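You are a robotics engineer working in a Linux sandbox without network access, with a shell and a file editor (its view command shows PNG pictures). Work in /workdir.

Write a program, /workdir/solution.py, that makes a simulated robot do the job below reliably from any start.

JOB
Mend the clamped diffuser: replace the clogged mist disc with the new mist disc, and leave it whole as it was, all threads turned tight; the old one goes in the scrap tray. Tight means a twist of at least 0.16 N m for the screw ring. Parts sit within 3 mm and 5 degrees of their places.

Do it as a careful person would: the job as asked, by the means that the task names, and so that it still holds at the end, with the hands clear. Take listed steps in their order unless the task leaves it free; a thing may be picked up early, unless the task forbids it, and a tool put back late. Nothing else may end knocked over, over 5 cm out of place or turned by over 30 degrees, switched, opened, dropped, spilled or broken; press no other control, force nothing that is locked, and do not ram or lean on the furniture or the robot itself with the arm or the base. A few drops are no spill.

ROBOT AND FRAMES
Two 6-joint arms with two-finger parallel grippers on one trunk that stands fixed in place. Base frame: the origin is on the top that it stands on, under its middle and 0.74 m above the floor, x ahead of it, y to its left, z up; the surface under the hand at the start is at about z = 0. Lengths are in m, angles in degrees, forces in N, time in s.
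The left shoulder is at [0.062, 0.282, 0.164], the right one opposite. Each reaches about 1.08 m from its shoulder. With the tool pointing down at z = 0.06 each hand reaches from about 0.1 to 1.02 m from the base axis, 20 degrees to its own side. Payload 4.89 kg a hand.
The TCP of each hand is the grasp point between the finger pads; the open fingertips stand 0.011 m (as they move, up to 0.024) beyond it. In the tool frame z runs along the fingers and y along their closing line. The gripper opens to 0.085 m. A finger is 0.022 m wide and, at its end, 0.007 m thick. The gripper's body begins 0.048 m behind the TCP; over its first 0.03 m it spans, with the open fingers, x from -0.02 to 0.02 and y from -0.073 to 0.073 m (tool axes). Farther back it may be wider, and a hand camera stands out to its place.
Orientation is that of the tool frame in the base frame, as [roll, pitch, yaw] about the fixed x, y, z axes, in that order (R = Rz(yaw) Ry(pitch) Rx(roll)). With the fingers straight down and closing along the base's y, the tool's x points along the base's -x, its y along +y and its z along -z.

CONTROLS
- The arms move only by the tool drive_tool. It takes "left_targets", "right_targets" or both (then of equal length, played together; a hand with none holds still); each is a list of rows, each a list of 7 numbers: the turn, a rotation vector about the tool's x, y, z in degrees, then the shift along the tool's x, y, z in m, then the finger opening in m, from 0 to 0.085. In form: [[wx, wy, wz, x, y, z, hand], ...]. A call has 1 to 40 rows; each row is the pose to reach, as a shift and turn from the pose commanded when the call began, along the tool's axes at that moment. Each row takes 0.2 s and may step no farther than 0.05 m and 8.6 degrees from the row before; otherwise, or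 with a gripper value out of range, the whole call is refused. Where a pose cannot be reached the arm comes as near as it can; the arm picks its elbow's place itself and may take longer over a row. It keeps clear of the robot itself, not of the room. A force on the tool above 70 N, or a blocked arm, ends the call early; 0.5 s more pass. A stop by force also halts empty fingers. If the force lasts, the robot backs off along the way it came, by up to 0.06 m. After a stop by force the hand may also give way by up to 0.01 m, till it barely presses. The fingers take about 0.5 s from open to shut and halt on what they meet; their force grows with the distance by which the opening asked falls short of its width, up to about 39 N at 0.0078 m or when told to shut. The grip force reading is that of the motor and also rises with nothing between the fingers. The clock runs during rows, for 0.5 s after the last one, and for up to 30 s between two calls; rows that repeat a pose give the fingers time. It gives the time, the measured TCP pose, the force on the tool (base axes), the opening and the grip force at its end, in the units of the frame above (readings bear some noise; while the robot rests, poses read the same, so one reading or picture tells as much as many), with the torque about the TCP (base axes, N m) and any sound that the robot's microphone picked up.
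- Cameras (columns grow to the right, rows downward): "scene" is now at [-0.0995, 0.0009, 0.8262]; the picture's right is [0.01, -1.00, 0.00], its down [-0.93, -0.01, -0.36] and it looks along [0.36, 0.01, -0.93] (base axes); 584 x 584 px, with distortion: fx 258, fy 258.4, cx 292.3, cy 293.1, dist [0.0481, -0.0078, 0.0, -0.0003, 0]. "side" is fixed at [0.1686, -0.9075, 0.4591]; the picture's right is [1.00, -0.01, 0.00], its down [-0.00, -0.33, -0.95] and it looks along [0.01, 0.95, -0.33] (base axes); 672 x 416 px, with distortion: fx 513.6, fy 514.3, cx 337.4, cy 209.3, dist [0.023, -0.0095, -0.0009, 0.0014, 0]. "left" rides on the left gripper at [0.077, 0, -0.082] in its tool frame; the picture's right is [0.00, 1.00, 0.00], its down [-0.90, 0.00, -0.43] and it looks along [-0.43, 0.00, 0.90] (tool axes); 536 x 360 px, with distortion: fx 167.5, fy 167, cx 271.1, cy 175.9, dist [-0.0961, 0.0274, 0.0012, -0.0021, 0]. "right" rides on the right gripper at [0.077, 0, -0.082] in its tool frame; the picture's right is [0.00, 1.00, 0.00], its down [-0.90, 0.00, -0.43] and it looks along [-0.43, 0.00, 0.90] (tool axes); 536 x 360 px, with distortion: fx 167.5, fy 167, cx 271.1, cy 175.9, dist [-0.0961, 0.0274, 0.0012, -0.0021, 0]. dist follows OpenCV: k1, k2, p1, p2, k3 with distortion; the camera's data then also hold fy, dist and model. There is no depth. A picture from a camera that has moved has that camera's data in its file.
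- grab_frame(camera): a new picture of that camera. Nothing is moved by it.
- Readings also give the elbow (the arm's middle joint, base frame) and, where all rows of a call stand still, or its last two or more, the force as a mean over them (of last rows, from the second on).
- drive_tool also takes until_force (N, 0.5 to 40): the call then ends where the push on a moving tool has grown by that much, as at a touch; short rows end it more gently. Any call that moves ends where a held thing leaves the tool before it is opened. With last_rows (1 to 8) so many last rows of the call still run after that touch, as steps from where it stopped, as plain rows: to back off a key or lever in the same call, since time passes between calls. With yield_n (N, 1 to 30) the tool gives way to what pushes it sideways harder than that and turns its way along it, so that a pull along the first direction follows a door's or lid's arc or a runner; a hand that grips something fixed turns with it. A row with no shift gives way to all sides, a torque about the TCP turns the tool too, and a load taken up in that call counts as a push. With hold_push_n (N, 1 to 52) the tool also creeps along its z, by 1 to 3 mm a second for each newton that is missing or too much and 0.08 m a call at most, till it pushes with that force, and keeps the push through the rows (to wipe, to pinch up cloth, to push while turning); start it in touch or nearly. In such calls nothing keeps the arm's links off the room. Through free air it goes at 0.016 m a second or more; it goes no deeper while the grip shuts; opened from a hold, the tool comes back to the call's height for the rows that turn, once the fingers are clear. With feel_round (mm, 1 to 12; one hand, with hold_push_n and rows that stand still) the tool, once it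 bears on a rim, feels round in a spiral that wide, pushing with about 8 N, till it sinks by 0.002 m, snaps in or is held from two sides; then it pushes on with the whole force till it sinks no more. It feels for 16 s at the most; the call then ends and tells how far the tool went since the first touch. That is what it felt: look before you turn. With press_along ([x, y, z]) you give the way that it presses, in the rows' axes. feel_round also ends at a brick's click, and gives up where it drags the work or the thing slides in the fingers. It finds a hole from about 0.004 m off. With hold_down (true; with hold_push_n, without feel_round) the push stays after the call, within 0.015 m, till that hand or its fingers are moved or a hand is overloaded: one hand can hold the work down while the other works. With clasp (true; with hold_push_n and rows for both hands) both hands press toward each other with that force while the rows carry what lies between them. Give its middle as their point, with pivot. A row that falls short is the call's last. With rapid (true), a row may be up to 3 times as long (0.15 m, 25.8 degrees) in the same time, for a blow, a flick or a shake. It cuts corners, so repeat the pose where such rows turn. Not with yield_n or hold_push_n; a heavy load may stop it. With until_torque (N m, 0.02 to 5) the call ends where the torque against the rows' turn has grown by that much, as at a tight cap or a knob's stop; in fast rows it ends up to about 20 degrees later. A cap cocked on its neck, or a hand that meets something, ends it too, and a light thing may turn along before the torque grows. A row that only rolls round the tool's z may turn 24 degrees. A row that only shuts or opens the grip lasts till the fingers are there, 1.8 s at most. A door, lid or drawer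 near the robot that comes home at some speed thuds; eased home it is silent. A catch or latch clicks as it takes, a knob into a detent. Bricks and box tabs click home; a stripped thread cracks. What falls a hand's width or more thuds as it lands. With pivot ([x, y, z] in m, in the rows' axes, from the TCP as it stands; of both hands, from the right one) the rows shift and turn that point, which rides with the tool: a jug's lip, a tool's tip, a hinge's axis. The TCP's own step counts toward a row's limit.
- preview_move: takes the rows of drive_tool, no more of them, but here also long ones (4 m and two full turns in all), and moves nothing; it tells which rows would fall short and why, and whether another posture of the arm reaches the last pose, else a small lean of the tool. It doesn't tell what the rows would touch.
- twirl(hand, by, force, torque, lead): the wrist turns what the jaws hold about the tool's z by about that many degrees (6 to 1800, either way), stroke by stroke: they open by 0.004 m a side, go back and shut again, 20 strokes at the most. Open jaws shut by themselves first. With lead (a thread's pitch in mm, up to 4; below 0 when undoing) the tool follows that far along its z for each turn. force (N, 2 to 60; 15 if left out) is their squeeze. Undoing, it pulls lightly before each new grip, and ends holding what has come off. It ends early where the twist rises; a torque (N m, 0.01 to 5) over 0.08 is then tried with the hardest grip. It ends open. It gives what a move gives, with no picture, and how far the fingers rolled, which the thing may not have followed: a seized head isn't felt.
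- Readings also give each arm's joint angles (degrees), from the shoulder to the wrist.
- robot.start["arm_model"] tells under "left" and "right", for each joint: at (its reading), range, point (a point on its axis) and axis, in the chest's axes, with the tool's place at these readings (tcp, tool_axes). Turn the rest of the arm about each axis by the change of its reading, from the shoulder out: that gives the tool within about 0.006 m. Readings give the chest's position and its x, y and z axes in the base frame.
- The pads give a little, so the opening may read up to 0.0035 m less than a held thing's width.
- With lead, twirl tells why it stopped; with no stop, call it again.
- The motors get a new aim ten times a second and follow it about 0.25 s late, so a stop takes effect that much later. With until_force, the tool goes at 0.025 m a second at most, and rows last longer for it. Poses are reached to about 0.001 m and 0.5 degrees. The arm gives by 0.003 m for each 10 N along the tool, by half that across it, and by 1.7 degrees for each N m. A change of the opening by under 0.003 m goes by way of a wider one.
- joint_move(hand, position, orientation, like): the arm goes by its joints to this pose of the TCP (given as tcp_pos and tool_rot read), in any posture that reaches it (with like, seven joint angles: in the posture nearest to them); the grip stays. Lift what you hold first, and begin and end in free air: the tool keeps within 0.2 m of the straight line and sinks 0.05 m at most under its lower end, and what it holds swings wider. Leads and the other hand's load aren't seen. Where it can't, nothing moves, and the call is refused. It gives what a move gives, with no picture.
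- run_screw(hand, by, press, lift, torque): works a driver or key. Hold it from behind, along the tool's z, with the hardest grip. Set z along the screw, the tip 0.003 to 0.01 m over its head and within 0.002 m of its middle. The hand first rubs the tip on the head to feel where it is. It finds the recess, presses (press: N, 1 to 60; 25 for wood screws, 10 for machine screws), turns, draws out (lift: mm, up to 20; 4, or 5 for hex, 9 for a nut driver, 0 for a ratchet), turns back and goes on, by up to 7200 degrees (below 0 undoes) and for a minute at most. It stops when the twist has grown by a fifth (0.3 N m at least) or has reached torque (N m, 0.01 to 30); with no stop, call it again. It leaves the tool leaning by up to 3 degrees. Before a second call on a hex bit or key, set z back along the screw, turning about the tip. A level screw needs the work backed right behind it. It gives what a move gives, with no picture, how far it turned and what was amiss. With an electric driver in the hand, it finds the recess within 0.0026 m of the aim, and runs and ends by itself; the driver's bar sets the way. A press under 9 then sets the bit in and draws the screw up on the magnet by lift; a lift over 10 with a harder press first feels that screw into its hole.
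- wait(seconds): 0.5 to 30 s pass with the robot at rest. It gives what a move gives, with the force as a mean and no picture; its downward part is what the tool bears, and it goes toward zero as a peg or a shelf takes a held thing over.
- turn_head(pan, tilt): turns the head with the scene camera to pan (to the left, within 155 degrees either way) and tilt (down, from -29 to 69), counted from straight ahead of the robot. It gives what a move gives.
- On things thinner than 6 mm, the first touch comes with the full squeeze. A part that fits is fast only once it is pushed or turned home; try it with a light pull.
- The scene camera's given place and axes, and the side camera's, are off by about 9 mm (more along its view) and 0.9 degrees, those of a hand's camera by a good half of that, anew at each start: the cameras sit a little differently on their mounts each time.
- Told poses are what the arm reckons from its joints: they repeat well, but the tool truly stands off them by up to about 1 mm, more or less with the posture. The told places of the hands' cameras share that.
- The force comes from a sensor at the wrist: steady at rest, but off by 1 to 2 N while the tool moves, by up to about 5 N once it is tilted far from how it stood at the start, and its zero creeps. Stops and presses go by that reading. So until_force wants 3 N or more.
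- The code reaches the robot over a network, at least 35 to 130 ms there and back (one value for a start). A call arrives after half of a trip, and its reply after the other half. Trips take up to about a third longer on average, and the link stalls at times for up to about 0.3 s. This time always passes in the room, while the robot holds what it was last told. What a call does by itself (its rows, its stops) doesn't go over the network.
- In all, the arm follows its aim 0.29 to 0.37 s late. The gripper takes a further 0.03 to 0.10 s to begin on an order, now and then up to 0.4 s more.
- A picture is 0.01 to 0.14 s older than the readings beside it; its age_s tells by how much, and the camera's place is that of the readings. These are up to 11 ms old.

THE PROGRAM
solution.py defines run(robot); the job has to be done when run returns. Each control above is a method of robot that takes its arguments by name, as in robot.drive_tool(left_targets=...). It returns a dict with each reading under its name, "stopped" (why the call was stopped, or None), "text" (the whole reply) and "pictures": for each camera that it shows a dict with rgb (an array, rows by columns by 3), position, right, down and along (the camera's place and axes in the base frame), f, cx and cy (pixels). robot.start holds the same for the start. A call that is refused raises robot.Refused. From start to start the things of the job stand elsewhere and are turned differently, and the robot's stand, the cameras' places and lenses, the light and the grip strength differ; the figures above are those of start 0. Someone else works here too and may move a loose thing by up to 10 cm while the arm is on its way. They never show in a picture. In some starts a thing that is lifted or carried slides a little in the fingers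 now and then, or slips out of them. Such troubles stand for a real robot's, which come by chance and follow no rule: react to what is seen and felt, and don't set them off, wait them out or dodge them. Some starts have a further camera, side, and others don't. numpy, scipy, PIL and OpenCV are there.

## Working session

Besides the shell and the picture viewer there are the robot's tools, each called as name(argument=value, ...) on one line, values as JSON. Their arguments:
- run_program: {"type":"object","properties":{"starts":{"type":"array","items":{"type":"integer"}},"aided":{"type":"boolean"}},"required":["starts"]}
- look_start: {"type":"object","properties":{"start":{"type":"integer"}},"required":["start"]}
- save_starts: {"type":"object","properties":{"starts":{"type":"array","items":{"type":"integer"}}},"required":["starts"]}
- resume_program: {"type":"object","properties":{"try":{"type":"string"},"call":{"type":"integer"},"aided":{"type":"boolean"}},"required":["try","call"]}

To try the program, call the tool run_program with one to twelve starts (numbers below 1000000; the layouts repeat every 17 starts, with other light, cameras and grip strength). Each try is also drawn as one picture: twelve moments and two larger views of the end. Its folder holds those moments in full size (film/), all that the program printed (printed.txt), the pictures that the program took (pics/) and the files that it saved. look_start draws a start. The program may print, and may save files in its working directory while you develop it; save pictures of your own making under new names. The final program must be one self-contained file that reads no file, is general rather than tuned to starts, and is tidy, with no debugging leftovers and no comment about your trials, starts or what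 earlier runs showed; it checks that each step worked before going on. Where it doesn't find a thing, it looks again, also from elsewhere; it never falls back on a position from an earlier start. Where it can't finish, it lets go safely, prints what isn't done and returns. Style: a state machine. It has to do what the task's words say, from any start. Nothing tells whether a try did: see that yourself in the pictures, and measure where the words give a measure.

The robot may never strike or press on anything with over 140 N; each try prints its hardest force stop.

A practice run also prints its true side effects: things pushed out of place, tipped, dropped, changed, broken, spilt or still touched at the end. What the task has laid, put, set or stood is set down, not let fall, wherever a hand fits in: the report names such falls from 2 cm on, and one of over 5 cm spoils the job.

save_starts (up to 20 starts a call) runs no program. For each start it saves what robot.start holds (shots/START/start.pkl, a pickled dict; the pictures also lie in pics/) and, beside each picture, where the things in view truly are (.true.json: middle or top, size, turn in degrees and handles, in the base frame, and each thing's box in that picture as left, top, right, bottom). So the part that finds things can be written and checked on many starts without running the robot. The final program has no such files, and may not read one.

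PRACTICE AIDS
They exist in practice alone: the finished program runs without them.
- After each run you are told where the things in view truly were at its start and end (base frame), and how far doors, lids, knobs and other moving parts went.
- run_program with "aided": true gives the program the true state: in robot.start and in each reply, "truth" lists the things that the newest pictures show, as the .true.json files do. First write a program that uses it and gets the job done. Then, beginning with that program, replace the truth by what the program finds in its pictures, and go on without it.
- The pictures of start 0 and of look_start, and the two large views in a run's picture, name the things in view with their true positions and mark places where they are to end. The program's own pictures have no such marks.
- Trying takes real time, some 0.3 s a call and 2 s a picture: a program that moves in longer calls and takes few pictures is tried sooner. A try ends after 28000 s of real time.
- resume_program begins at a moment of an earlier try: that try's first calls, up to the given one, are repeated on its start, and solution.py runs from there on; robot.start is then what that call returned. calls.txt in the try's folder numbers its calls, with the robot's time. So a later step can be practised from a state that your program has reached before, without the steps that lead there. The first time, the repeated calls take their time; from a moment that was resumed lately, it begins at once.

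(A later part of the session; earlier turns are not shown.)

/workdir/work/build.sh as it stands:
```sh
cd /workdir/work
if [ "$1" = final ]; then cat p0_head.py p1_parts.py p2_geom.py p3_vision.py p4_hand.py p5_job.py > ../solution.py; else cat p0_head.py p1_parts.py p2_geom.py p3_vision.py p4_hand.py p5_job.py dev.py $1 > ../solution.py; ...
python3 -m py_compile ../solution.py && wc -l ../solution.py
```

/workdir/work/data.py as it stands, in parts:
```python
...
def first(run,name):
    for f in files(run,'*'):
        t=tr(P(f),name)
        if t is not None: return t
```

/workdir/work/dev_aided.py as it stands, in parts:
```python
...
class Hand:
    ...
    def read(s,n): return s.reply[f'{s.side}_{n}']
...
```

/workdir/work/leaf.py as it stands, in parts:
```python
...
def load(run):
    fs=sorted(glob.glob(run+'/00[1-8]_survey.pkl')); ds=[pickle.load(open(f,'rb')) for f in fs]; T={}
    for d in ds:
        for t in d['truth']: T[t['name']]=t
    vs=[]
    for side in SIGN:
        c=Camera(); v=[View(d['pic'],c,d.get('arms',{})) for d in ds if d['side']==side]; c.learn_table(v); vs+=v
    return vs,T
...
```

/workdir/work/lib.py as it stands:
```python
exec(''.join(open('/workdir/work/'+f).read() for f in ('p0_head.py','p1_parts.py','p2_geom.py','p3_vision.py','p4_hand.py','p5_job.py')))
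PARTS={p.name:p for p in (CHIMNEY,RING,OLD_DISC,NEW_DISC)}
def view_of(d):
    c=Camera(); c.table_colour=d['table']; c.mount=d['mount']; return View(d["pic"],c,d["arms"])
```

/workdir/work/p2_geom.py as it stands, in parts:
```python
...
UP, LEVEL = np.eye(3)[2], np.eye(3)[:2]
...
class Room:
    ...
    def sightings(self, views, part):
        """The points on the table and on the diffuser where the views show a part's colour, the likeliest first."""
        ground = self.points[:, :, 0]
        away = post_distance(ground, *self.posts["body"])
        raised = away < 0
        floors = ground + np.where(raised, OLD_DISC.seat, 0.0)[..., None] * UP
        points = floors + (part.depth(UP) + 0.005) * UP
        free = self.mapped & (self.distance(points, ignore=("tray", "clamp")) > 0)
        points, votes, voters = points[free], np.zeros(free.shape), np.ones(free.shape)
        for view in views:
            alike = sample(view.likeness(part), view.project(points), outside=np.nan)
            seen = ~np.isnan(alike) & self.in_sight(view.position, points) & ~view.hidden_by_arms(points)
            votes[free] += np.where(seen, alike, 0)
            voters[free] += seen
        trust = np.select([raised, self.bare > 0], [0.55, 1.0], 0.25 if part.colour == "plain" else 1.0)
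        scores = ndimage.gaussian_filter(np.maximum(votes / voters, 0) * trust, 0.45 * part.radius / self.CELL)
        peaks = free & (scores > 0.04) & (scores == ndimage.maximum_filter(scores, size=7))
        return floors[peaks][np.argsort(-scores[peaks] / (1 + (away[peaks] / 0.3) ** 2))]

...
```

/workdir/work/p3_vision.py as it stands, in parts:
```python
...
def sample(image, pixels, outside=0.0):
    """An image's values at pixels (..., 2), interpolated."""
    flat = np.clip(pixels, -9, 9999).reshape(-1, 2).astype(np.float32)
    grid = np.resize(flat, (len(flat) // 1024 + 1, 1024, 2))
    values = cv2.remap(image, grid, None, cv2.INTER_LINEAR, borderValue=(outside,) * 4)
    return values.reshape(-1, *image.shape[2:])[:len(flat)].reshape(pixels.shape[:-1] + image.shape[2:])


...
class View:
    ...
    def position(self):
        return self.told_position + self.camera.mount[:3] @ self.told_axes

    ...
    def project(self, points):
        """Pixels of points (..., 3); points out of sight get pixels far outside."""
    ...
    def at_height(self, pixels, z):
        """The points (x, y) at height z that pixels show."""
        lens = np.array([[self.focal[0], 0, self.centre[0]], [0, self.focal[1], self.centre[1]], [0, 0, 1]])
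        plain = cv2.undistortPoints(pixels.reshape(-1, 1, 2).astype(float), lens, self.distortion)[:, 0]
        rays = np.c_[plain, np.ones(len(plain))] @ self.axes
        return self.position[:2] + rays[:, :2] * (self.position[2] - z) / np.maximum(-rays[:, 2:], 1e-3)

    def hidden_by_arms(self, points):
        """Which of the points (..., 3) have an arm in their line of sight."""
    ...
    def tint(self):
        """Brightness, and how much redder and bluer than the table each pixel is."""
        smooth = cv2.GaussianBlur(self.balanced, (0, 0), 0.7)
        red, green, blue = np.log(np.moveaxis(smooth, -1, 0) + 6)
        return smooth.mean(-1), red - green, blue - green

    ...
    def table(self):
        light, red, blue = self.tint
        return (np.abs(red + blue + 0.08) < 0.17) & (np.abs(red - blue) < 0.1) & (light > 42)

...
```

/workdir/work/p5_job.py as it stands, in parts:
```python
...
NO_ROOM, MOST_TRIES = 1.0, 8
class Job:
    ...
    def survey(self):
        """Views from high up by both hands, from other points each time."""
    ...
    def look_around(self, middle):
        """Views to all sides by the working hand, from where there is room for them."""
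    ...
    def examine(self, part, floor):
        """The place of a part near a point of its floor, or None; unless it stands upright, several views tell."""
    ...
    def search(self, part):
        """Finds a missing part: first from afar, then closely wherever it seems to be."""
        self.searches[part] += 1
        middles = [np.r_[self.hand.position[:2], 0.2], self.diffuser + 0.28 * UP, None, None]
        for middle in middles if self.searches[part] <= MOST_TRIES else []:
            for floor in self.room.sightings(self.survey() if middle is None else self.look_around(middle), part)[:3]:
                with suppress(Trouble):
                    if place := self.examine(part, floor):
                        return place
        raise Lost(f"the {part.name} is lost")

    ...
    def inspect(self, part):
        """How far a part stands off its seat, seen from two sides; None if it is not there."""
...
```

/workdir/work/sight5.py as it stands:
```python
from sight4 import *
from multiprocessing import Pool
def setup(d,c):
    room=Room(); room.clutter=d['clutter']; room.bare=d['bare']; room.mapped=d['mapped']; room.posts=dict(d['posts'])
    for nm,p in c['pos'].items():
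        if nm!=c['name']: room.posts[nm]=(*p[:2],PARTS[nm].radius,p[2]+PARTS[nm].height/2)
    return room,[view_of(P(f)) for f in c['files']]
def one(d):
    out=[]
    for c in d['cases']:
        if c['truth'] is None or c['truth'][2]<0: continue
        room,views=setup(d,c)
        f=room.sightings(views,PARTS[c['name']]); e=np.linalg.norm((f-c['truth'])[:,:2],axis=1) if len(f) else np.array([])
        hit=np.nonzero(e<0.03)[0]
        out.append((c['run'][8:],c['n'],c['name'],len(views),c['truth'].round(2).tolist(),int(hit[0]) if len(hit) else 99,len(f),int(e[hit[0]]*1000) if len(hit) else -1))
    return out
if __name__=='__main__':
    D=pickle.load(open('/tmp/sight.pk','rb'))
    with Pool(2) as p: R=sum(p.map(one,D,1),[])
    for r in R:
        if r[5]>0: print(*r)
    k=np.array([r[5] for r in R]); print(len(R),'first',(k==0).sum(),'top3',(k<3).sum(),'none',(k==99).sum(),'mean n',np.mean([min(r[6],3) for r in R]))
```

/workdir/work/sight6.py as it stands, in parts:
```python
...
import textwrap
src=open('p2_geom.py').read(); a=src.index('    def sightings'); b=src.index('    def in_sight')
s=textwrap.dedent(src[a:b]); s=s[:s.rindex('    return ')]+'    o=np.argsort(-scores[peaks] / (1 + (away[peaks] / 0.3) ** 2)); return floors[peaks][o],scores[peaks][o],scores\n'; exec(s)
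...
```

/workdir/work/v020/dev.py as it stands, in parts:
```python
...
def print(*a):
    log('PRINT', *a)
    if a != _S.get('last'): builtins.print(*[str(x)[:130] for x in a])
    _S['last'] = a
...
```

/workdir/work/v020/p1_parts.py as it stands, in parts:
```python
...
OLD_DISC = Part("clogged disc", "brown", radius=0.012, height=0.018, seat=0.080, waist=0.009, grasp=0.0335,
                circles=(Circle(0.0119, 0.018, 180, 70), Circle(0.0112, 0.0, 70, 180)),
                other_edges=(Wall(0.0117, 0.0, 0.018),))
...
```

View /workdir/work/v.png

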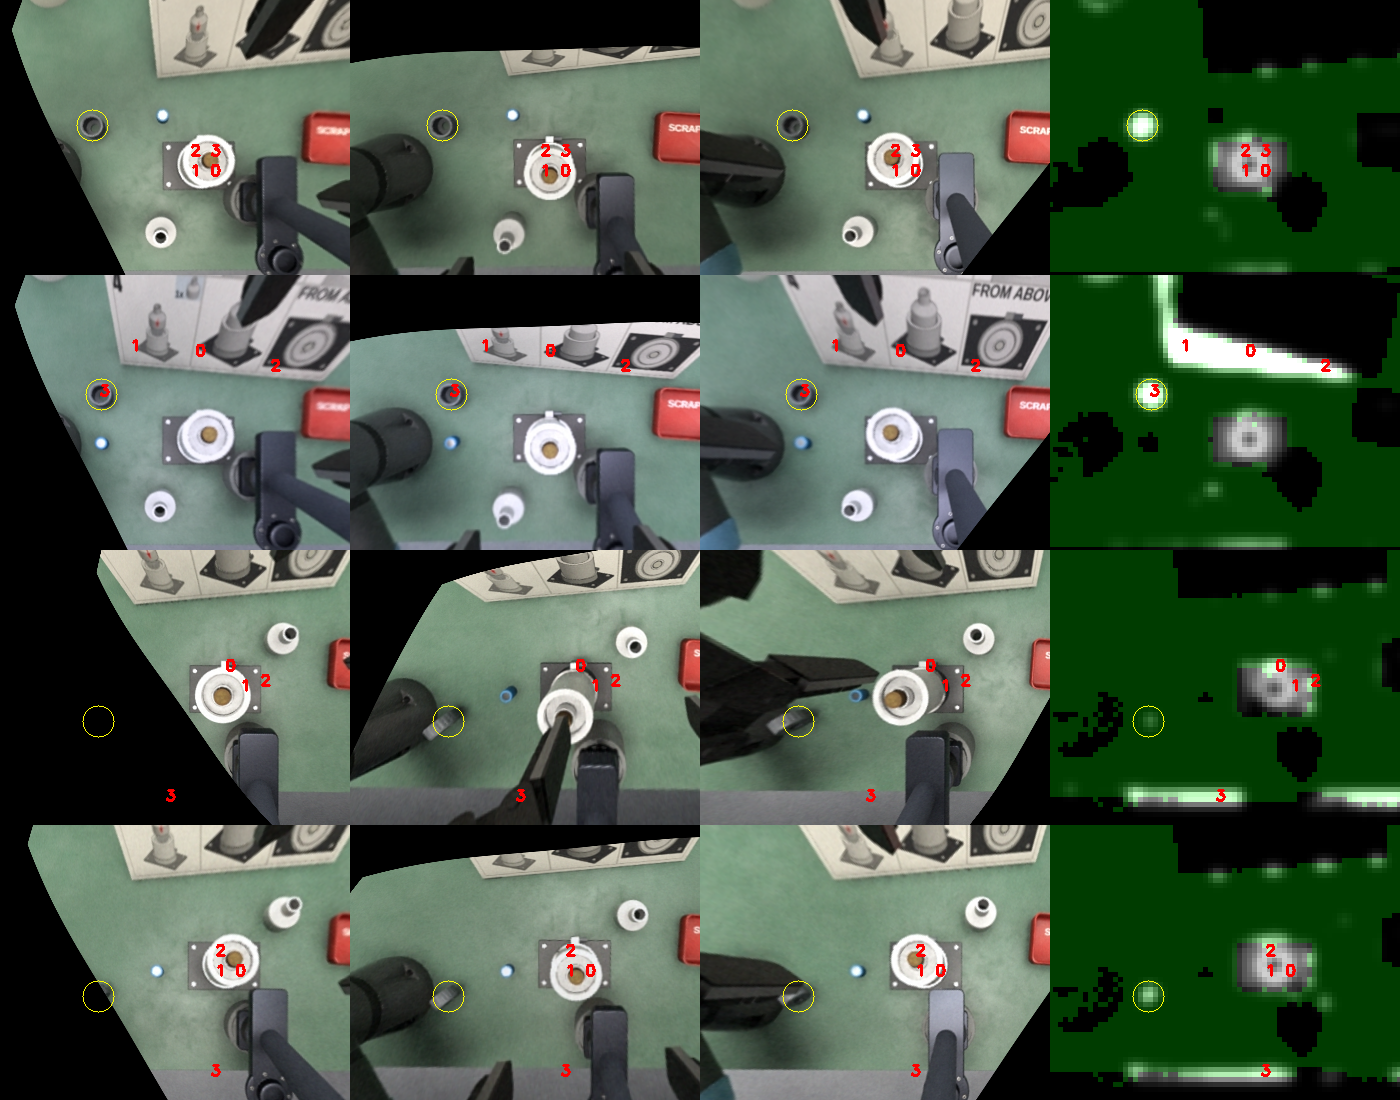

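```bash
cd /workdir/work; python3 - <<'E'
import pickle,glob
last=None
for f in sorted(glob.glob('../runs/020_start37/*.pkl')):
    for t in pickle.load(open(f,'rb'))['truth']:
        if t['name']=='leaflet':
            v=(t.get('centre'),t.get('yaw'))
            if v!=last: print(f[-20:],v)
            last=v
E
head -40 ../runs/020_start37/log.txt | cut -c1-200
```

```text
art37/001_survey.pkl ([0.339, 0.022, 0.133], -105.0)
_start37/023_see.pkl ([0.307, 0.043, 0.133], -95.0)
_start37/036_see.pkl ([0.329, 0.038, 0.133], -98.0)
rt37/042_examine.pkl ([0.332, 0.037, 0.133], -99.0)
rt37/098_examine.pkl ([0.335, 0.037, 0.133], -100.0)
rt37/122_examine.pkl ([0.336, 0.037, 0.133], -100.0)
rt37/145_examine.pkl ([0.342, 0.036, 0.133], -102.0)
   11       truth 1 mist disc ([0.063, 0.298, 0.009], 0)
   11       truth 1 diffuser chimney ([0.07, 0.1, 0.108], 0)
   23       truth 4 screw ring ([0.07, 0.1, 0.09], 0)
   40       truth 7 scrap tray ([0.12, -0.18, 0.013], 0)
   61    locate 9 calibrate [0.0717 0.102  0.    ] d [-18.6   0.1   0. ] q0.69
   78    calib [0.0704 0.1005 0.    ] q0.66 [-2.6 -0.1 -4.4  7.  -4.1 -0.7]
   78 find_things  () -> remove_chimney cpu6.1
   78 choose_grasp  (chimney, P[0.0704 0.1005 0.076 ] t0 yNone) -> [  0.0704   0.1005   0.107  -63.3592   0.    ] cpu0.1
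   88    locate 14 see [0.0704 0.1003 0.076 ] d [ 0.1 -0.2  0. ] q0.81
   98 lift  (chimney, P[0.0704 0.1003 0.076 ] t0 yNone) -> None cpu0.0
   98 free_spot  () -> (P[0.2  0.18 0.  ] t0 yNone, [  0.2      0.18     0.031  -30.9094   0.1   ]) cpu0.8
  104 DROP chimney [  0.0336   0.205    0.114  -33.3998  50.    ]
  105 remove_chimney () TROUBLE TEST DROP chimney
  105 PRINT While taking off the chimney: TEST DROP chimney.
  108    sightings 14 []
  111       truth 15 diffuser chimney ([0.247, 0.354, 0.03], 90)
  111       truth 15 clogged mist disc ([0.07, 0.1, 0.089], 0)
  124    sightings 17 [[0.25, 0.37, 0.0], [0.11, 0.11, 0.08], [0.25, 0.07, 0.0], [-0.14, 0.1, 0.0]]
  143    locate 18 calibrate [0.0711 0.0985 0.    ] d [ 0.7 -2.   0. ] q0.90
  160    calib [0.0709 0.1018 0.    ] q0.94 [-0.5  0.2  2.5  8.5 -5.4 -1.5]
  176 choose_grasp  (chimney, P[0.25 0.37 0.  ] t0 yNone) -> [ 0.25    0.37    0.031  66.9844  0.    ] cpu4.5
  184    locate 23 see [0.2401 0.3697 0.    ] d [-9.9 -0.3  0. ] q0.15
  201    recognise 4 (P[0.2384 0.3673 0.0142] t90 y-51, 0.7972)
  201 examine  (chimney, [0.25 0.37 0.  ]) -> P[0.2384 0.3673 0.0142] t90 y-51 cpu11.1
  201 search  (chimney) -> P[0.2384 0.3673 0.0142] t90 y-51 cpu11.5
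  222 choose_grasp  (chimney, P[0.2384 0.3673 0.0142] t90 y-51) -> [  0.2431   0.3614   0.0405 -50.9316  24.    ] cpu1.6
  233    locate 28 see [0.2277 0.3788 0.0304] d [-0.6 -0.9  0. ] q0.94
  242 lift  (chimney, P[0.2378 0.3663 0.0142] t90 y-51) -> None cpu0.0
  242 free_spot  () -> (P[-0.06    0.24    0.0135] t90 y-126, [  -0.0643    0.234     0.0399 -125.5804   23.201 ]) cpu0.9
  250    stop left [-0.0649, 0.2351, 0.0408] [-1.1, -0.1, 0.8] 0.0595 stopped in row 11 (left hand): touch  
  251    stop left [-0.065, 0.2349, 0.0408] [-1.0, 0.1, 0.6] 0.0595 stopped in row 3 (left hand): touch  
  255 choose_grasp  (chimney, P[-0.06    0.24    0.0135] t90 y-126) -> [ -0.0668   0.2306   0.0386  54.4196 -40.    ] cpu0.1
  262       truth 29 diffuser chimney ([-0.064, 0.224, 0.03], 90)
  262    locate 29 see [-0.0449  0.2522  0.0295] d [ 5.8 -0.8  0. ] q0.70
  273 lift  (chimney, P[-0.0542  0.2392  0.0135] t90 y-126) -> None cpu0.0
  273 free_spot  () -> (P[-0.06  0.18  0.  ] t0 yNone, [  -0.0683    0.1763    0.0277 -155.8      49.7   ]) cpu1.4
  289    stop left [-0.0684, 0.1761, 0.0265] [-0.1, 1.4, -0.7] 0.0595 stopped in row 11 (left hand): touch  
  290    stop left [-0.0684, 0.1761, 0.0265] [-0.3, 1.2, -1.2] 0.0595 stopped in row 3 (left hand): touch  
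  294 choose_grasp  (chimney, P[-0.06  0.18  0.  ] t0 yNone) -> [  -0.06      0.18      0.031  -155.8237    0.    ] cpu0.5
  299       truth 30 diffuser chimney ([-0.061, 0.18, 0.032], 0)
```

```bash
cd /workdir/work; python3 - <<'E'
def sub(f,a,b):
    s=open(f).read(); assert s.count(a)==1,(f,a,s.count(a)); open(f,'w').write(s.replace(a,b))
sub('p2_geom.py','''        """The points on the table and on the diffuser where the views show a part's colour, the likeliest first."""
''','''        """The points on the table and on the diffuser where the views show a part's colour, the likeliest first.

        A plain colour tells much only where the bare table used to be behind it.
        """
''')
sub('p2_geom.py','''        raised = away < 0
        floors = ground + np.where(raised, OLD_DISC.seat, 0.0)[..., None] * UP
''','''        floors = ground + np.where(away < 0, OLD_DISC.seat, 0.0)[..., None] * UP
''')
sub('p2_geom.py','''            votes[free] += np.where(seen, alike, 0)
            voters[free] += seen
        trust = np.select([raised, self.bare > 0], [0.55, 1.0], 0.25 if part.colour == "plain" else 1.0)
        scores = ndimage.gaussian_filter(np.maximum(votes / voters, 0) * trust, 0.45 * part.radius / self.CELL)
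''','''            behind = (view.at_height(view.project(points), 0.0) - self.CORNER[:2]) / self.CELL
            telling = (ndimage.map_coordinates(self.bare, behind.T, order=1) > self.CELL) | (part.colour != "plain")
            votes[free] += np.where(seen, np.minimum(alike, np.where(telling, 1.0, 0.25)), 0)
            voters[free] += seen
        scores = ndimage.gaussian_filter(np.maximum(votes / voters, 0), 0.45 * part.radius / self.CELL)
''')
sub('p5_job.py','''        """Finds a missing part: first from afar, then closely wherever it seems to be."""
        self.searches[part] += 1
        middles = [np.r_[self.hand.position[:2], 0.2], self.diffuser + 0.28 * UP, None, None]
        for middle in middles if self.searches[part] <= MOST_TRIES else []:
            for floor in self.room.sightings(self.survey() if middle is None else self.look_around(middle), part)[:3]:
                with suppress(Trouble):
''','''        """Finds a missing part: first from afar, then closely wherever it seems to be, at new places first."""
        self.searches[part] += 1
        middles, examined = [np.r_[self.hand.position[:2], 0.2], self.diffuser + 0.28 * UP, None, None], []
        for middle in middles if self.searches[part] <= MOST_TRIES else []:
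            floors = self.room.sightings(self.survey() if middle is None else self.look_around(middle), part)[:7]
            for _ in floors[:3]:
                floor = floors[(cdist(floors, np.reshape(examined, (-1, 3))) < 0.06).sum(1).argmin()]
                examined.append(floor)
                with suppress(Trouble):
''')
E
time python3 sight5.py;  python3 sight6.py 020_start12:18 020_start37:35 020_start8:18 020_start8:36
```

```text
020_start30 61 new disc 3 [0.02, 0.05, 0.01] 99 1 -1
020_start37 35 screw ring 3 [0.16, 0.3, 0.01] 2 11 2
020_start37 73 screw ring 3 [0.07, 0.1, 0.11] 1 28 20
020_start37 91 screw ring 3 [0.07, 0.1, 0.11] 3 12 22
020_start7 58 screw ring 3 [0.1, 0.15, 0.1] 99 9 -1
020_start8 18 screw ring 3 [0.06, 0.3, 0.02] 16 20 4
020_start8 36 screw ring 3 [0.06, 0.3, 0.02] 3 14 4
020_start8 59 screw ring 8 [0.06, 0.3, 0.02] 1 11 9
020_start8 87 screw ring 8 [0.06, 0.3, 0.02] 2 14 8
89 first 80 top3 84 none 2 mean n 2.348314606741573
020_start12:18 [0.149 0.315 0.011] [[0.15, 0.32, 0.0, 0.46], [0.1, 0.09, 0.08, 0.25], [0.04, 0.09, 0.08, 0.22], [-0.03, 0.18, 0.0, 0.07], [-0.14, 0.05, 0.0, 0.04], [-0.14, -0.15, 0.0, 0.04], [0.39, 0.41, 0.0, 0.05]]
020_start37:35 [0.161 0.298 0.011] [[0.23, 0.12, 0.0, 0.69], [0.25, 0.24, 0.0, 0.72], [0.16, 0.3, 0.0, 0.55], [0.1, 0.09, 0.08, 0.28], [0.05, 0.09, 0.08, 0.23], [0.46, 0.28, 0.0, 0.44], [0.5, 0.29, 0.0, 0.44]]
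020_start8:18 [0.058 0.304 0.023] [[0.17, 0.05, 0.0, 0.33], [0.09, 0.05, 0.08, 0.32], [0.13, -0.01, 0.0, 0.23], [0.09, -0.01, 0.0, 0.22], [-0.09, -0.22, 0.0, 0.22], [-0.09, -0.17, 0.0, 0.18], [-0.1, 0.16, 0.0, 0.11]]
020_start8:36 [0.058 0.304 0.023] [[0.15, 0.05, 0.08, 0.3], [0.09, 0.05, 0.08, 0.24], [0.13, -0.02, 0.0, 0.22], [0.06, 0.3, 0.0, 0.26], [0.04, -0.05, 0.0, 0.11], [-0.1, -0.22, 0.0, 0.19], [-0.1, 0.06, 0.0, 0.12]]
real	0m32.790s
user	1m2.130s
sys	0m1.253s
```

```bash
cd /workdir/work; cat > lum.py <<'E'
from lib import *
import pickle,glob
P=lambda f:pickle.load(open(f,'rb'))
R={'screw ring':[],'diffuser chimney':[]}
fs=glob.glob('../runs/0[12][4590]_*/*look_around.pkl')+glob.glob('../runs/0[12][590]_*/*examine.pkl')+glob.glob('../runs/0[12][590]_*/*inspect.pkl')[::4]
for f in fs:
    d=P(f)
    if d.get('table') is None or 'arms' not in d: continue
    v=view_of(d); light=v.tint[0]; usual=np.median(light[v.table]) if v.table.any() else 128
    for t in d['truth']:
        if t['name'] in R and 'centre' in t:
            c=np.array(t['centre'])
            if v.hidden_by_arms(c[None])[0]: continue
            pts=c+0.012*np.random.default_rng(0).uniform(-1,1,(60,3)); px=v.project(pts)
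            if (px<0).any() or (px>[535,359]).any(): continue
            R[t['name']].append(np.percentile(sample(light,px)/usual,[15,50,85]))
for k,a in R.items(): print(k,len(a)); print(np.percentile(a,[2,10,50,90,98],axis=0).round(2).T)
E
python3 lum.py
```

```text
screw ring 390
[[0.12 0.2  0.42 0.88 1.2 ]
 [0.41 0.58 0.99 1.2  1.58]
 [0.63 0.8  1.21 1.61 2.18]]
diffuser chimney 393
[[0.07 0.28 0.91 1.27 1.71]
 [0.45 1.07 1.35 1.75 2.03]
 [1.41 1.56 1.74 2.   2.2 ]]
```

```bash
cd /workdir/work; python3 - <<'E'
def sub(f,a,b):
    s=open(f).read(); assert s.count(a)==1,(f,a,s.count(a)); open(f,'w').write(s.replace(a,b))
sub('p2_geom.py','''        A plain colour tells much only where the bare table used to be behind it.
''','''        A plain colour tells much only where the bare table used to be behind it, and nothing on the diffuser.
''')
sub('p2_geom.py','''        return floors[peaks][np.argsort(''','''        if part.colour == "plain":
            floors[away < 0, :2] = self.posts["body"][:2]
        return floors[peaks][np.argsort(''')
E
python3 sight5.py; sh build.sh inject.py; awk 'length>120' ../solution.py | cut -c1-100 | head -5; awk 'length>120 {print FILENAME": "FNR}' p?_*.py
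```

```text
020_start30 61 new disc 3 [0.02, 0.05, 0.01] 99 1 -1
020_start37 35 screw ring 3 [0.16, 0.3, 0.01] 2 11 2
020_start37 91 screw ring 3 [0.07, 0.1, 0.11] 1 12 0
020_start8 18 screw ring 3 [0.06, 0.3, 0.02] 16 20 4
020_start8 36 screw ring 3 [0.06, 0.3, 0.02] 3 14 4
020_start8 59 screw ring 8 [0.06, 0.3, 0.02] 1 11 9
020_start8 87 screw ring 8 [0.06, 0.3, 0.02] 2 14 8
89 first 82 top3 86 none 1 mean n 2.348314606741573
1513 ../solution.py
        log(name, getattr(self, 'side', ''), _r(a) if args else '', '->', _r(r), 'cpu%.1f' % (time.p
for _n in ('inspect', 'choose_grasp', 'free_spot', 'search', 'examine', 'lift', 'find_things', 'remo
    snd = [l for l in reply.get('text', '').split('\n') if 'sound' in l.lower() or 'feel' in l.lower
    if reply.get('stopped') or snd: log('   stop', self.side, reply.get(f'{self.side}_tcp_pos'), rep
    if not r and not self.stopped or (r and np.linalg.norm(e[:3]) > 0.005): log('   follow', self.si
```

```bash
cd /workdir/work; sh build.sh
```

```text
1490 ../solution.py
```

run_program(starts=[3,5,6,13,2,11,4,9,33,36,40,37], aided=true)

```text
start 3: the program ran to its end; ended at 513 s after 164 calls; force stops 0; side effects: none; picture: runs/021_start3/film.png
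truly, at the start (base frame, m): mist disc middle [0.063, 0.298, 0.009], turned -77.0 degrees; screw ring middle [0.07, 0.1, 0.09], turned -90.0 degrees; diffuser chimney middle [0.07, 0.1, 0.108], turned -90.0 degrees; clogged mist disc middle [0.07, 0.1, 0.089], turned -90.0 degrees; scrap tray top [0.12, -0.18, 0.004], turned -94.0 degrees; kitchen roll middle [0.46, 0.41, 0.115], turned -50.0 degrees; leaflet middle [0.339, 0.022, 0.133], turned -105.0 degrees
truly, at the end (base frame, m): mist disc middle [0.07, 0.101, 0.089], turned -101.0 degrees; screw ring middle [0.07, 0.1, 0.09], turned 47.0 degrees; diffuser chimney middle [0.07, 0.099, 0.108], turned -90.0 degrees; clogged mist disc middle [0.125, -0.178, 0.013], turned -98.0 degrees; scrap tray top [0.12, -0.181, 0.004], turned -94.0 degrees; kitchen roll middle [0.46, 0.41, 0.115], turned -50.0 degrees; bean tin middle [0.05, -1.02, 0.025], turned -82.0 degrees
The diffuser is mended.

start 5: the program ran to its end; ended at 507 s after 162 calls; force stops 0; side effects: none; picture: runs/021_start5/film.png
truly, at the start (base frame, m): screw ring middle [0.07, 0.15, 0.09], turned -90.0 degrees; diffuser chimney middle [0.07, 0.15, 0.108], turned -90.0 degrees; clogged mist disc middle [0.07, 0.15, 0.089], turned -90.0 degrees; scrap tray top [0.12, -0.13, 0.004], turned -94.0 degrees; kitchen roll middle [0.46, 0.46, 0.115], turned -50.0 degrees
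truly, at the end (base frame, m): mist disc middle [0.07, 0.149, 0.089], turned 79.0 degrees; screw ring middle [0.07, 0.15, 0.09], turned 21.0 degrees; diffuser chimney middle [0.07, 0.148, 0.108], turned -90.0 degrees; clogged mist disc middle [0.118, -0.128, 0.013], turned -162.0 degrees; scrap tray top [0.12, -0.13, 0.004], turned -94.0 degrees; kitchen roll middle [0.46, 0.46, 0.115], turned -50.0 degrees; bean tin middle [0.05, -0.97, 0.025], turned -82.0 degrees
The diffuser is mended.

start 6: the program ran to its end; ended at 491 s after 161 calls; force stops 0; side effects: none; picture: runs/021_start6/film.png
truly, at the start (base frame, m): mist disc middle [0.221, 0.249, 0.009], turned -121.0 degrees; screw ring middle [0.12, 0.05, 0.09], turned -90.0 degrees; diffuser chimney middle [0.12, 0.05, 0.108], turned -90.0 degrees; clogged mist disc middle [0.12, 0.05, 0.089], turned -90.0 degrees; scrap tray top [0.17, -0.23, 0.004], turned -94.0 degrees; kitchen roll middle [0.51, 0.36, 0.115], turned -50.0 degrees; leaflet middle [0.387, -0.033, 0.133], turned -80.0 degrees
truly, at the end (base frame, m): mist disc middle [0.12, 0.051, 0.089], turned 118.0 degrees; screw ring middle [0.12, 0.05, 0.09], turned -106.0 degrees; diffuser chimney middle [0.121, 0.05, 0.108], turned -90.0 degrees; clogged mist disc middle [0.171, -0.228, 0.013], turned -144.0 degrees; scrap tray top [0.17, -0.23, 0.004], turned -94.0 degrees; kitchen roll middle [0.51, 0.36, 0.115], turned -50.0 degrees; bean tin middle [0.1, -1.07, 0.025], turned -82.0 degrees
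The diffuser is mended.

start 13: the program ran to its end; ended at 920 s after 378 calls; force stops 0; side effects: none; picture: runs/021_start13/film.png
truly, at the start (base frame, m): mist disc middle [0.063, 0.273, 0.009], turned -20.0 degrees; diffuser chimney middle [0.12, 0.05, 0.108], turned -90.0 degrees; scrap tray top [0.17, -0.23, 0.004], turned -94.0 degrees; kitchen roll middle [0.51, 0.36, 0.115], turned -50.0 degrees; leaflet middle [0.393, -0.024, 0.133], turned -84.0 degrees
truly, at the end (base frame, m): mist disc middle [0.114, 0.346, 0.009], turned -16.0 degrees; screw ring middle [0.0, 0.14, 0.011], turned -179.0 degrees; diffuser chimney middle [0.219, -0.061, 0.032], turned -132.0 degrees; clogged mist disc middle [0.171, -0.23, 0.013], turned -158.0 degrees; scrap tray top [0.17, -0.23, 0.004], turned -94.0 degrees; kitchen roll middle [0.51, 0.36, 0.115], turned -50.0 degrees; bean tin middle [0.1, -1.07, 0.025], turned -82.0 degrees
While putting in the new disc: the fingers did not get round the new disc.
While putting in the new disc: no hand has room to take the new disc.
Not done: putting in the new disc; setting the ring on its thread; tightening the ring; putting back the chimney.

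start 2: the program ran to its end; ended at 539 s after 165 calls; force stops 0; side effects: none; picture: runs/021_start2/film.png
truly, at the start (base frame, m): mist disc middle [0.03, 0.195, 0.009], turned -145.0 degrees; screw ring middle [0.12, 0.15, 0.09], turned -90.0 degrees; diffuser chimney middle [0.12, 0.15, 0.108], turned -90.0 degrees; clogged mist disc middle [0.12, 0.15, 0.089], turned -90.0 degrees; scrap tray top [0.17, -0.13, 0.004], turned -94.0 degrees; kitchen roll middle [0.51, 0.46, 0.115], turned -50.0 degrees; leaflet middle [0.402, 0.09, 0.133], turned -101.0 degrees
truly, at the end (base frame, m): mist disc middle [0.119, 0.15, 0.089], turned 176.0 degrees; screw ring middle [0.12, 0.15, 0.09], turned 31.0 degrees; diffuser chimney middle [0.119, 0.149, 0.108], turned -90.0 degrees; clogged mist disc middle [0.17, -0.132, 0.013], turned -121.0 degrees; scrap tray top [0.17, -0.13, 0.004], turned -94.0 degrees; kitchen roll middle [0.51, 0.46, 0.115], turned -50.0 degrees; bean tin middle [0.1, -0.97, 0.025], turned -82.0 degrees
The diffuser is mended.

start 11: the program ran to its end; ended at 512 s after 161 calls; force stops 0; side effects: none; picture: runs/021_start11/film.png
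truly, at the start (base frame, m): mist disc middle [0.207, 0.1, 0.009], turned -37.0 degrees; screw ring middle [0.12, 0.15, 0.09], turned -90.0 degrees; diffuser chimney middle [0.12, 0.15, 0.108], turned -90.0 degrees; clogged mist disc middle [0.12, 0.15, 0.089], turned -90.0 degrees; scrap tray top [0.17, -0.13, 0.004], turned -94.0 degrees; kitchen roll middle [0.51, 0.46, 0.115], turned -50.0 degrees; leaflet middle [0.422, 0.102, 0.133], turned -106.0 degrees
truly, at the end (base frame, m): mist disc middle [0.12, 0.149, 0.089], turned -58.0 degrees; screw ring middle [0.12, 0.15, 0.09], turned 29.0 degrees; diffuser chimney middle [0.12, 0.149, 0.108], turned -90.0 degrees; clogged mist disc middle [0.168, -0.135, 0.013], turned -136.0 degrees; scrap tray top [0.171, -0.13, 0.004], turned -94.0 degrees; kitchen roll middle [0.51, 0.46, 0.115], turned -50.0 degrees; bean tin middle [0.1, -0.97, 0.025], turned -82.0 degrees
The diffuser is mended.

start 4: the program ran to its end; ended at 571 s after 165 calls; force stops 0; side effects: none; picture: runs/021_start4/film.png
truly, at the start (base frame, m): mist disc middle [0.264, -0.387, 0.009], turned 28.0 degrees; screw ring middle [0.08, -0.15, 0.09], turned 90.0 degrees; diffuser chimney middle [0.08, -0.15, 0.108], turned 90.0 degrees; clogged mist disc middle [0.08, -0.15, 0.089], turned 90.0 degrees; scrap tray top [0.03, 0.13, 0.004], turned 86.0 degrees
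truly, at the end (base frame, m): mist disc middle [0.08, -0.15, 0.089], turned 21.0 degrees; screw ring middle [0.08, -0.15, 0.09], turned -160.0 degrees; diffuser chimney middle [0.081, -0.15, 0.108], turned 91.0 degrees; clogged mist disc middle [0.028, 0.131, 0.013], turned 110.0 degrees; scrap tray top [0.03, 0.13, 0.004], turned 86.0 degrees
The diffuser is mended.

start 9: the program ran to its end; ended at 499 s after 151 calls; force stops 0; side effects: none; picture: runs/021_start9/film.png
truly, at the start (base frame, m): mist disc middle [0.219, -0.151, 0.009], turned 22.0 degrees; screw ring middle [0.13, -0.1, 0.09], turned 90.0 degrees; diffuser chimney middle [0.13, -0.1, 0.108], turned 90.0 degrees; clogged mist disc middle [0.13, -0.1, 0.089], turned 90.0 degrees; scrap tray top [0.08, 0.18, 0.004], turned 86.0 degrees
truly, at the end (base frame, m): mist disc middle [0.131, -0.1, 0.089], turned 58.0 degrees; screw ring middle [0.13, -0.1, 0.09], turned -149.0 degrees; diffuser chimney middle [0.13, -0.101, 0.108], turned 90.0 degrees; clogged mist disc middle [0.079, 0.183, 0.013], turned 82.0 degrees; scrap tray top [0.08, 0.18, 0.004], turned 86.0 degrees
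The diffuser is mended.

start 33: the program ran to its end; ended at 545 s after 170 calls; force stops 1, the hardest at 70 N; side effects: none; picture: runs/021_start33/film.png
truly, at the start (base frame, m): mist disc middle [0.243, 0.233, 0.009], turned -71.0 degrees; diffuser chimney middle [0.12, 0.05, 0.108], turned -90.0 degrees; scrap tray top [0.17, -0.23, 0.004], turned -94.0 degrees; kitchen roll middle [0.51, 0.36, 0.115], turned -50.0 degrees; leaflet middle [0.466, -0.058, 0.133], turned -89.0 degrees
truly, at the end (base frame, m): mist disc middle [0.121, 0.05, 0.089], turned -83.0 degrees; screw ring middle [0.12, 0.05, 0.09], turned -104.0 degrees; diffuser chimney middle [0.12, 0.05, 0.108], turned -90.0 degrees; clogged mist disc middle [0.167, -0.235, 0.013], turned -145.0 degrees; scrap tray top [0.17, -0.23, 0.004], turned -94.0 degrees; kitchen roll middle [0.51, 0.36, 0.115], turned -50.0 degrees; bean tin middle [0.1, -1.07, 0.025], turned -82.0 degrees
The diffuser is mended.

start 36: the program ran to its end; ended at 551 s after 169 calls; force stops 0; side effects: none; picture: runs/021_start36/film.png
truly, at the start (base frame, m): mist disc middle [0.03, 0.195, 0.009], turned -145.0 degrees; screw ring middle [0.12, 0.15, 0.09], turned -90.0 degrees; diffuser chimney middle [0.12, 0.15, 0.108], turned -90.0 degrees; scrap tray top [0.17, -0.13, 0.004], turned -94.0 degrees; leaflet middle [0.402, 0.09, 0.133], turned -101.0 degrees; kitchen roll middle [0.51, 0.46, 0.115], turned -50.0 degrees
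truly, at the end (base frame, m): mist disc middle [0.12, 0.15, 0.089], turned 175.0 degrees; screw ring middle [0.12, 0.15, 0.09], turned 40.0 degrees; diffuser chimney middle [0.12, 0.15, 0.108], turned -90.0 degrees; clogged mist disc middle [0.17, -0.132, 0.013], turned -109.0 degrees; scrap tray top [0.17, -0.13, 0.004], turned -94.0 degrees; kitchen roll middle [0.51, 0.46, 0.115], turned -50.0 degrees; bean tin middle [0.1, -0.97, 0.025], turned -82.0 degrees
The diffuser is mended.

start 40: the program ran to its end; ended at 600 s after 182 calls; force stops 0; side effects: none; picture: runs/021_start40/film.png
truly, at the start (base frame, m): mist disc middle [0.221, 0.249, 0.009], turned -121.0 degrees; diffuser chimney middle [0.12, 0.05, 0.108], turned -90.0 degrees; scrap tray top [0.17, -0.23, 0.004], turned -94.0 degrees; kitchen roll middle [0.51, 0.36, 0.115], turned -50.0 degrees; leaflet middle [0.387, -0.033, 0.133], turned -80.0 degrees
truly, at the end (base frame, m): mist disc middle [0.121, 0.05, 0.089], turned -180.0 degrees; screw ring middle [0.12, 0.05, 0.09], turned 82.0 degrees; diffuser chimney middle [0.12, 0.05, 0.108], turned -98.0 degrees; clogged mist disc middle [0.17, -0.227, 0.013], turned -158.0 degrees; scrap tray top [0.17, -0.23, 0.004], turned -94.0 degrees; kitchen roll middle [0.51, 0.36, 0.115], turned -50.0 degrees; bean tin middle [0.1, -1.07, 0.025], turned -82.0 degrees
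The diffuser is mended.

start 37: the program ran to its end; ended at 518 s after 164 calls; force stops 0; side effects: none; picture: runs/021_start37/film.png
truly, at the start (base frame, m): mist disc middle [0.063, 0.298, 0.009], turned -77.0 degrees; diffuser chimney middle [0.07, 0.1, 0.108], turned -90.0 degrees; scrap tray top [0.12, -0.18, 0.004], turned -94.0 degrees; kitchen roll middle [0.46, 0.41, 0.115], turned -50.0 degrees; leaflet middle [0.339, 0.022, 0.133], turned -105.0 degrees
truly, at the end (base frame, m): mist disc middle [0.07, 0.1, 0.089], turned -100.0 degrees; screw ring middle [0.07, 0.1, 0.09], turned 34.0 degrees; diffuser chimney middle [0.069, 0.099, 0.108], turned -90.0 degrees; clogged mist disc middle [0.123, -0.178, 0.013], turned 126.0 degrees; scrap tray top [0.12, -0.18, 0.004], turned -94.0 degrees; kitchen roll middle [0.46, 0.41, 0.115], turned -50.0 degrees; bean tin middle [0.05, -1.02, 0.025], turned -82.0 degrees
The diffuser is mended.
```

```bash
cd /workdir/work; sed -n '/scrap_old_disc/,$p' ../runs/021_start13/log.txt | cut -c1-220 | head -90
```

```text
  234 remove_ring  () -> scrap_old_disc cpu2.1
  234 choose_grasp  (clogged disc, P[0.12   0.0503 0.08  ] t0 yNone) -> [ 0.12    0.0503  0.1135 45.1812  0.    ] cpu0.1
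  242       truth 16 screw ring ([0.0, 0.14, 0.011], 0)
  242    locate 16 see [0.1191 0.05   0.08  ] d [-0.9 -0.3  0. ] q0.68
  249 lift  (clogged disc, P[0.1191 0.05   0.08  ] t0 yNone) -> None cpu0.0
  252       truth 17 clogged mist disc ([0.172, -0.23, 0.093], 1)
  259    stop left [0.1709, -0.2304, 0.0375] [0.0, 0.3, 0.6] 0.023 stopped in row 16 (left hand): touch  
  260    stop left [0.1708, -0.2301, 0.0375] [-0.4, -0.9, 0.8] 0.023 stopped in row 4 (left hand): touch  
  263       truth 18 clogged mist disc ([0.171, -0.23, 0.013], 0)
  263    locate 18 see [ 0.1709 -0.2297  0.004 ] d [ 0.4 -0.2  0. ] q0.76
  263 scrap_old_disc  () -> insert_new_disc cpu1.2
  285    locate 19 calibrate [0.1233 0.0478 0.    ] d [ 3.3 -2.5  0. ] q0.85
  302    calib [0.1207 0.05   0.    ] q0.83 [ 0.6 -0.  -3.9  6.2 -9.8 -1. ]
  302 choose_grasp  (new disc, P[0.0672 0.2706 0.    ] t0 yNone) -> [ 0.0672  0.2706  0.0335 48.2178  0.    ] cpu4.1
  313       truth 24 mist disc ([0.114, 0.346, 0.009], 0)
  313    locate 24 see [0.0619 0.291  0.    ] d [-5.3 20.4  0. ] q0.11
  322    sightings 26 [[0.11, 0.34, 0.0], [-0.05, -0.37, 0.0], [0.59, 0.26, 0.0]]
  335 choose_grasp  (new disc, P[0.11 0.34 0.  ] t0 yNone) -> [  0.1175   0.328    0.0297 122.0054 -40.    ] cpu1.6
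  342    locate 27 see [0.1133 0.347  0.    ] d [3.3 7.  0. ] q0.59
  359    recognise 4 (P[0.1141 0.3458 0.0011] t0 yNone, 0.6123)
  359 examine  (new disc, [0.11 0.34 0.  ]) -> P[0.1141 0.3458 0.0011] t0 yNone cpu6.0
  359 search  (new disc) -> P[0.1141 0.3458 0.0011] t0 yNone cpu6.5
  359 choose_grasp  (new disc, P[0.1141 0.3458 0.0011] t0 yNone) -> [  0.1237   0.3326   0.0278 -53.9157  50.    ] cpu0.4
  367    locate 32 see [0.1143 0.3457 0.0011] d [ 0.3 -0.1  0. ] q0.93
  370    follow left False [  0.124    0.3324   0.0278 -53.9157  50.    ] err [ 0.008  -0.0115  0.0115  0.0455 -0.    ] ["left hand out of reach, approached as far as the arm can: row 3 (row 3: the arm would meet the rob
  371 choose_grasp  (new disc, P[0.1143 0.3457 0.0011] t0 yNone) -> [  0.124    0.3324   0.0278 -53.8385  50.    ] cpu0.5
  375    locate 33 see [0.1143 0.3457 0.0011] d [ 0. -0.  0.] q0.90
  378    follow left False [  0.124    0.3324   0.0278 -53.8385  50.    ] err [ 0.0084 -0.0118  0.0123 -0.0317 -0.    ] ["left hand out of reach, approached as far as the arm can: row 3 (row 3: the arm would meet the rob
  379 choose_grasp  (new disc, P[0.1143 0.3457 0.0011] t0 yNone) -> [  0.124    0.3324   0.0278 -53.8282  50.    ] cpu0.5
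  383    locate 34 see [0.1143 0.3456 0.0011] d [ 0.  -0.1  0. ] q0.89
  386    follow left False [  0.124    0.3323   0.0278 -53.8282  50.    ] err [ 0.0086 -0.0117  0.0124  0.4227 -0.2   ] ["left hand out of reach, approached as far as the arm can: row 4 (row 4: the arm would meet the rob
  388 choose_grasp  (new disc, P[0.1143 0.3456 0.0011] t0 yNone) -> [  0.124    0.3323   0.0278 -53.8521  50.    ] cpu0.5
  391    locate 35 see [0.1143 0.3456 0.0011] d [-0.1 -0.   0. ] q0.90
  394    follow left False [  0.124    0.3323   0.0278 -53.8521  50.    ] err [ 0.0088 -0.0119  0.0118 -0.0177  0.1   ] ["left hand out of reach, approached as far as the arm can: row 3 (row 3: the arm would meet the rob
  396 insert_new_disc () TROUBLE the fingers did not get round the new disc
  396 PRINT While putting in the new disc: the fingers did not get round the new disc.
  398 choose_grasp  (new disc, P[0.1143 0.3456 0.0011] t0 yNone) -> [  0.124    0.3323   0.0278 -53.8875  50.    ] cpu0.5
  402    locate 36 see [0.1145 0.3455 0.0011] d [ 0.2 -0.1  0. ] q0.91
  405    follow left False [  0.1241   0.3322   0.0278 -53.8875  50.    ] err [ 0.0084 -0.012   0.0124  0.0581 -0.1   ] ["left hand out of reach, approached as far as the arm can: row 3 (row 3: the arm would meet the rob
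  406 choose_grasp  (new disc, P[0.1145 0.3455 0.0011] t0 yNone) -> [  0.1241   0.3322   0.0278 -53.8491  50.    ] cpu0.4
  410    locate 37 see [0.1142 0.3457 0.0011] d [-0.2  0.3  0. ] q0.91
  413    follow left False [  0.1239   0.3325   0.0278 -53.8491  50.    ] err [ 0.009  -0.0125  0.0127 -0.0204  0.2   ] ["left hand out of reach, approached as far as the arm can: row 3 (row 3: the arm would meet the rob
  414 choose_grasp  (new disc, P[0.1142 0.3457 0.0011] t0 yNone) -> [  0.1239   0.3325   0.0278 -53.8655  50.    ] cpu0.5
  417    locate 38 see [0.1144 0.3457 0.0011] d [ 0.1 -0.   0. ] q0.89
  420    follow left False [  0.1241   0.3324   0.0278 -53.8655  50.    ] err [ 0.009  -0.0125  0.0126  0.436  -0.1   ] ["left hand out of reach, approached as far as the arm can: row 3 (row 3: the arm would meet the rob
  422 choose_grasp  (new disc, P[0.1144 0.3457 0.0011] t0 yNone) -> [  0.1241   0.3325   0.0278 -53.8018  50.    ] cpu0.5
  425    locate 39 see [0.1144 0.3456 0.0011] d [-0.  -0.1  0. ] q0.86
  428    follow left False [  0.1241   0.3323   0.0278 -53.8018  50.    ] err [ 0.0081 -0.0115  0.0122 -0.0277 -0.1   ] ["left hand out of reach, approached as far as the arm can: row 3 (row 3: the arm would meet the rob
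  430 choose_grasp  (new disc, P[0.1144 0.3456 0.0011] t0 yNone) -> [  0.1241   0.3323   0.0278 -53.8488  50.    ] cpu0.4
  433    locate 40 see [0.1143 0.3456 0.0011] d [-0.1  0.   0. ] q0.90
  436    follow left False [  0.124    0.3323   0.0278 -53.8488  50.    ] err [ 0.0083 -0.0116  0.0113 -0.0207  0.2   ] ["left hand out of reach, approached as far as the arm can: row 3 (row 3: the arm would meet the rob
  438 insert_new_disc () TROUBLE the fingers did not get round the new disc
  438 PRINT While putting in the new disc: the fingers did not get round the new disc.
  441 choose_grasp  (new disc, P[0.1143 0.3456 0.0011] t0 yNone) -> [  0.124    0.3323   0.0278 -53.8929  50.    ] cpu0.5
  444    locate 41 see [0.1144 0.3458 0.0011] d [0.1 0.2 0. ] q0.89
  447    follow left False [  0.1241   0.3326   0.0278 -53.8929  50.    ] err [ 0.0091 -0.012   0.0124  0.0227 -0.    ] ["left hand out of reach, approached as far as the arm can: row 4 (row 4: the arm would meet the rob
  449 choose_grasp  (new disc, P[0.1144 0.3458 0.0011] t0 yNone) -> [  0.1241   0.3326   0.0278 -53.7417  50.    ] cpu0.5
  452    locate 42 see [0.1144 0.3458 0.0011] d [-0.  0.  0.] q0.93
  455    follow left False [  0.1241   0.3326   0.0278 -53.7417  50.    ] err [ 0.0081 -0.0111  0.0111 -0.1634 -0.3   ] ["left hand out of reach, approached as far as the arm can: row 3 (row 3: the arm would meet the rob
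  457 choose_grasp  (new disc, P[0.1144 0.3458 0.0011] t0 yNone) -> [  0.1241   0.3326   0.0278 -53.7588  50.    ] cpu0.6
  459    locate 43 see [0.1143 0.3457 0.0011] d [-0.  -0.1  0. ] q0.91
  462    follow left False [  0.124    0.3325   0.0278 -53.7588  50.    ] err [ 0.009  -0.0118  0.0128  0.1818  0.3   ] ["left hand out of reach, approached as far as the arm can: row 3 (row 3: the arm would meet the rob
  464 choose_grasp  (new disc, P[0.1143 0.3457 0.0011] t0 yNone) -> [  0.124    0.3325   0.0278 -53.8268  50.    ] cpu0.5
  467    locate 44 see [0.1142 0.3456 0.0011] d [-0.1 -0.1  0. ] q0.91
  470    follow left False [  0.1239   0.3323   0.0278 -53.8268  50.    ] err [ 0.008  -0.0118  0.0112 -0.3037  0.2   ] ["left hand out of reach, approached as far as the arm can: row 3 (row 3: the arm would meet the rob
  472 choose_grasp  (new disc, P[0.1142 0.3456 0.0011] t0 yNone) -> [  0.1239   0.3323   0.0278 -53.9326  50.    ] cpu0.3
  475    locate 45 see [0.1141 0.3456 0.0011] d [-0.1  0.   0. ] q0.91
  478    follow left False [  0.1238   0.3324   0.0278 -53.9326  50.    ] err [ 0.0094 -0.012   0.0125  0.2792  0.1   ] ["left hand out of reach, approached as far as the arm can: row 3 (row 3: the arm would meet the rob
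  479 insert_new_disc () TROUBLE the fingers did not get round the new disc
  479 PRINT While putting in the new disc: the fingers did not get round the new disc.
  482 choose_grasp  (new disc, P[0.1141 0.3456 0.0011] t0 yNone) -> [  0.1238   0.3324   0.0278 -53.9567  50.    ] cpu0.4
  485    locate 46 see [0.1145 0.3455 0.0011] d [ 0.4 -0.1  0. ] q0.88
  488    follow left False [  0.1242   0.3322   0.0278 -53.9567  50.    ] err [ 0.0085 -0.0118  0.012  -0.1197 -0.2   ] ["left hand out of reach, approached as far as the arm can: row 3 (row 3: the arm would meet the rob
  490 choose_grasp  (new disc, P[0.1145 0.3455 0.0011] t0 yNone) -> [  0.1242   0.3323   0.0278 -53.8058  50.    ] cpu0.5
  493    locate 47 see [0.1144 0.3456 0.0011] d [-0.1  0.1  0. ] q0.89
  496    follow left False [  0.1241   0.3323   0.0278 -53.8058  50.    ] err [ 0.0086 -0.0111  0.011   0.2211  0.3   ] ["left hand out of reach, approached as far as the arm can: row 3 (row 3: the arm would meet the rob
  498 choose_grasp  (new disc, P[0.1144 0.3456 0.0011] t0 yNone) -> [  0.1241   0.3323   0.0278 -53.8155  50.    ] cpu0.5
  500    locate 48 see [0.1144 0.3456 0.0011] d [-0.  0.  0.] q0.91
  503    follow left False [  0.1241   0.3323   0.0278 -53.8155  50.    ] err [ 0.0088 -0.0113  0.0115 -0.261  -0.1   ] ["left hand out of reach, approached as far as the arm can: row 3 (row 3: the arm would meet the rob
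  505 choose_grasp (new disc, P[0.1144 0.3456 0.0011] t0 yNone) TROUBLE no hand has room to take the new disc
  505 insert_new_disc () TROUBLE no hand has room to take the new disc
  505 PRINT While putting in the new disc: no hand has room to take the new disc.
  508    sightings 48 []
  525    sightings 51 [[0.59, 0.27, 0.0]]
  525 choose_grasp (new disc, P[0.59 0.27 0.  ] t0 yNone) TROUBLE no hand has room to take the new disc
  525 examine (new disc, [0.59 0.27 0.  ]) TROUBLE no hand has room to take the new disc
  580    sightings 59 [[0.12, 0.34, 0.0], [0.59, -0.48, 0.0]]
  580 choose_grasp  (new disc, P[0.12 0.34 0.  ] t0 yNone) -> [  0.1285   0.3287   0.0297 126.8699 -40.    ] cpu0.4
  589    locate 60 see [0.1134 0.3469 0.    ] d [-6.6  6.9  0. ] q0.60
  604    recognise 4 (P[ 0.1137  0.3459 -0.0001] t0 yNone, 0.8429)
```

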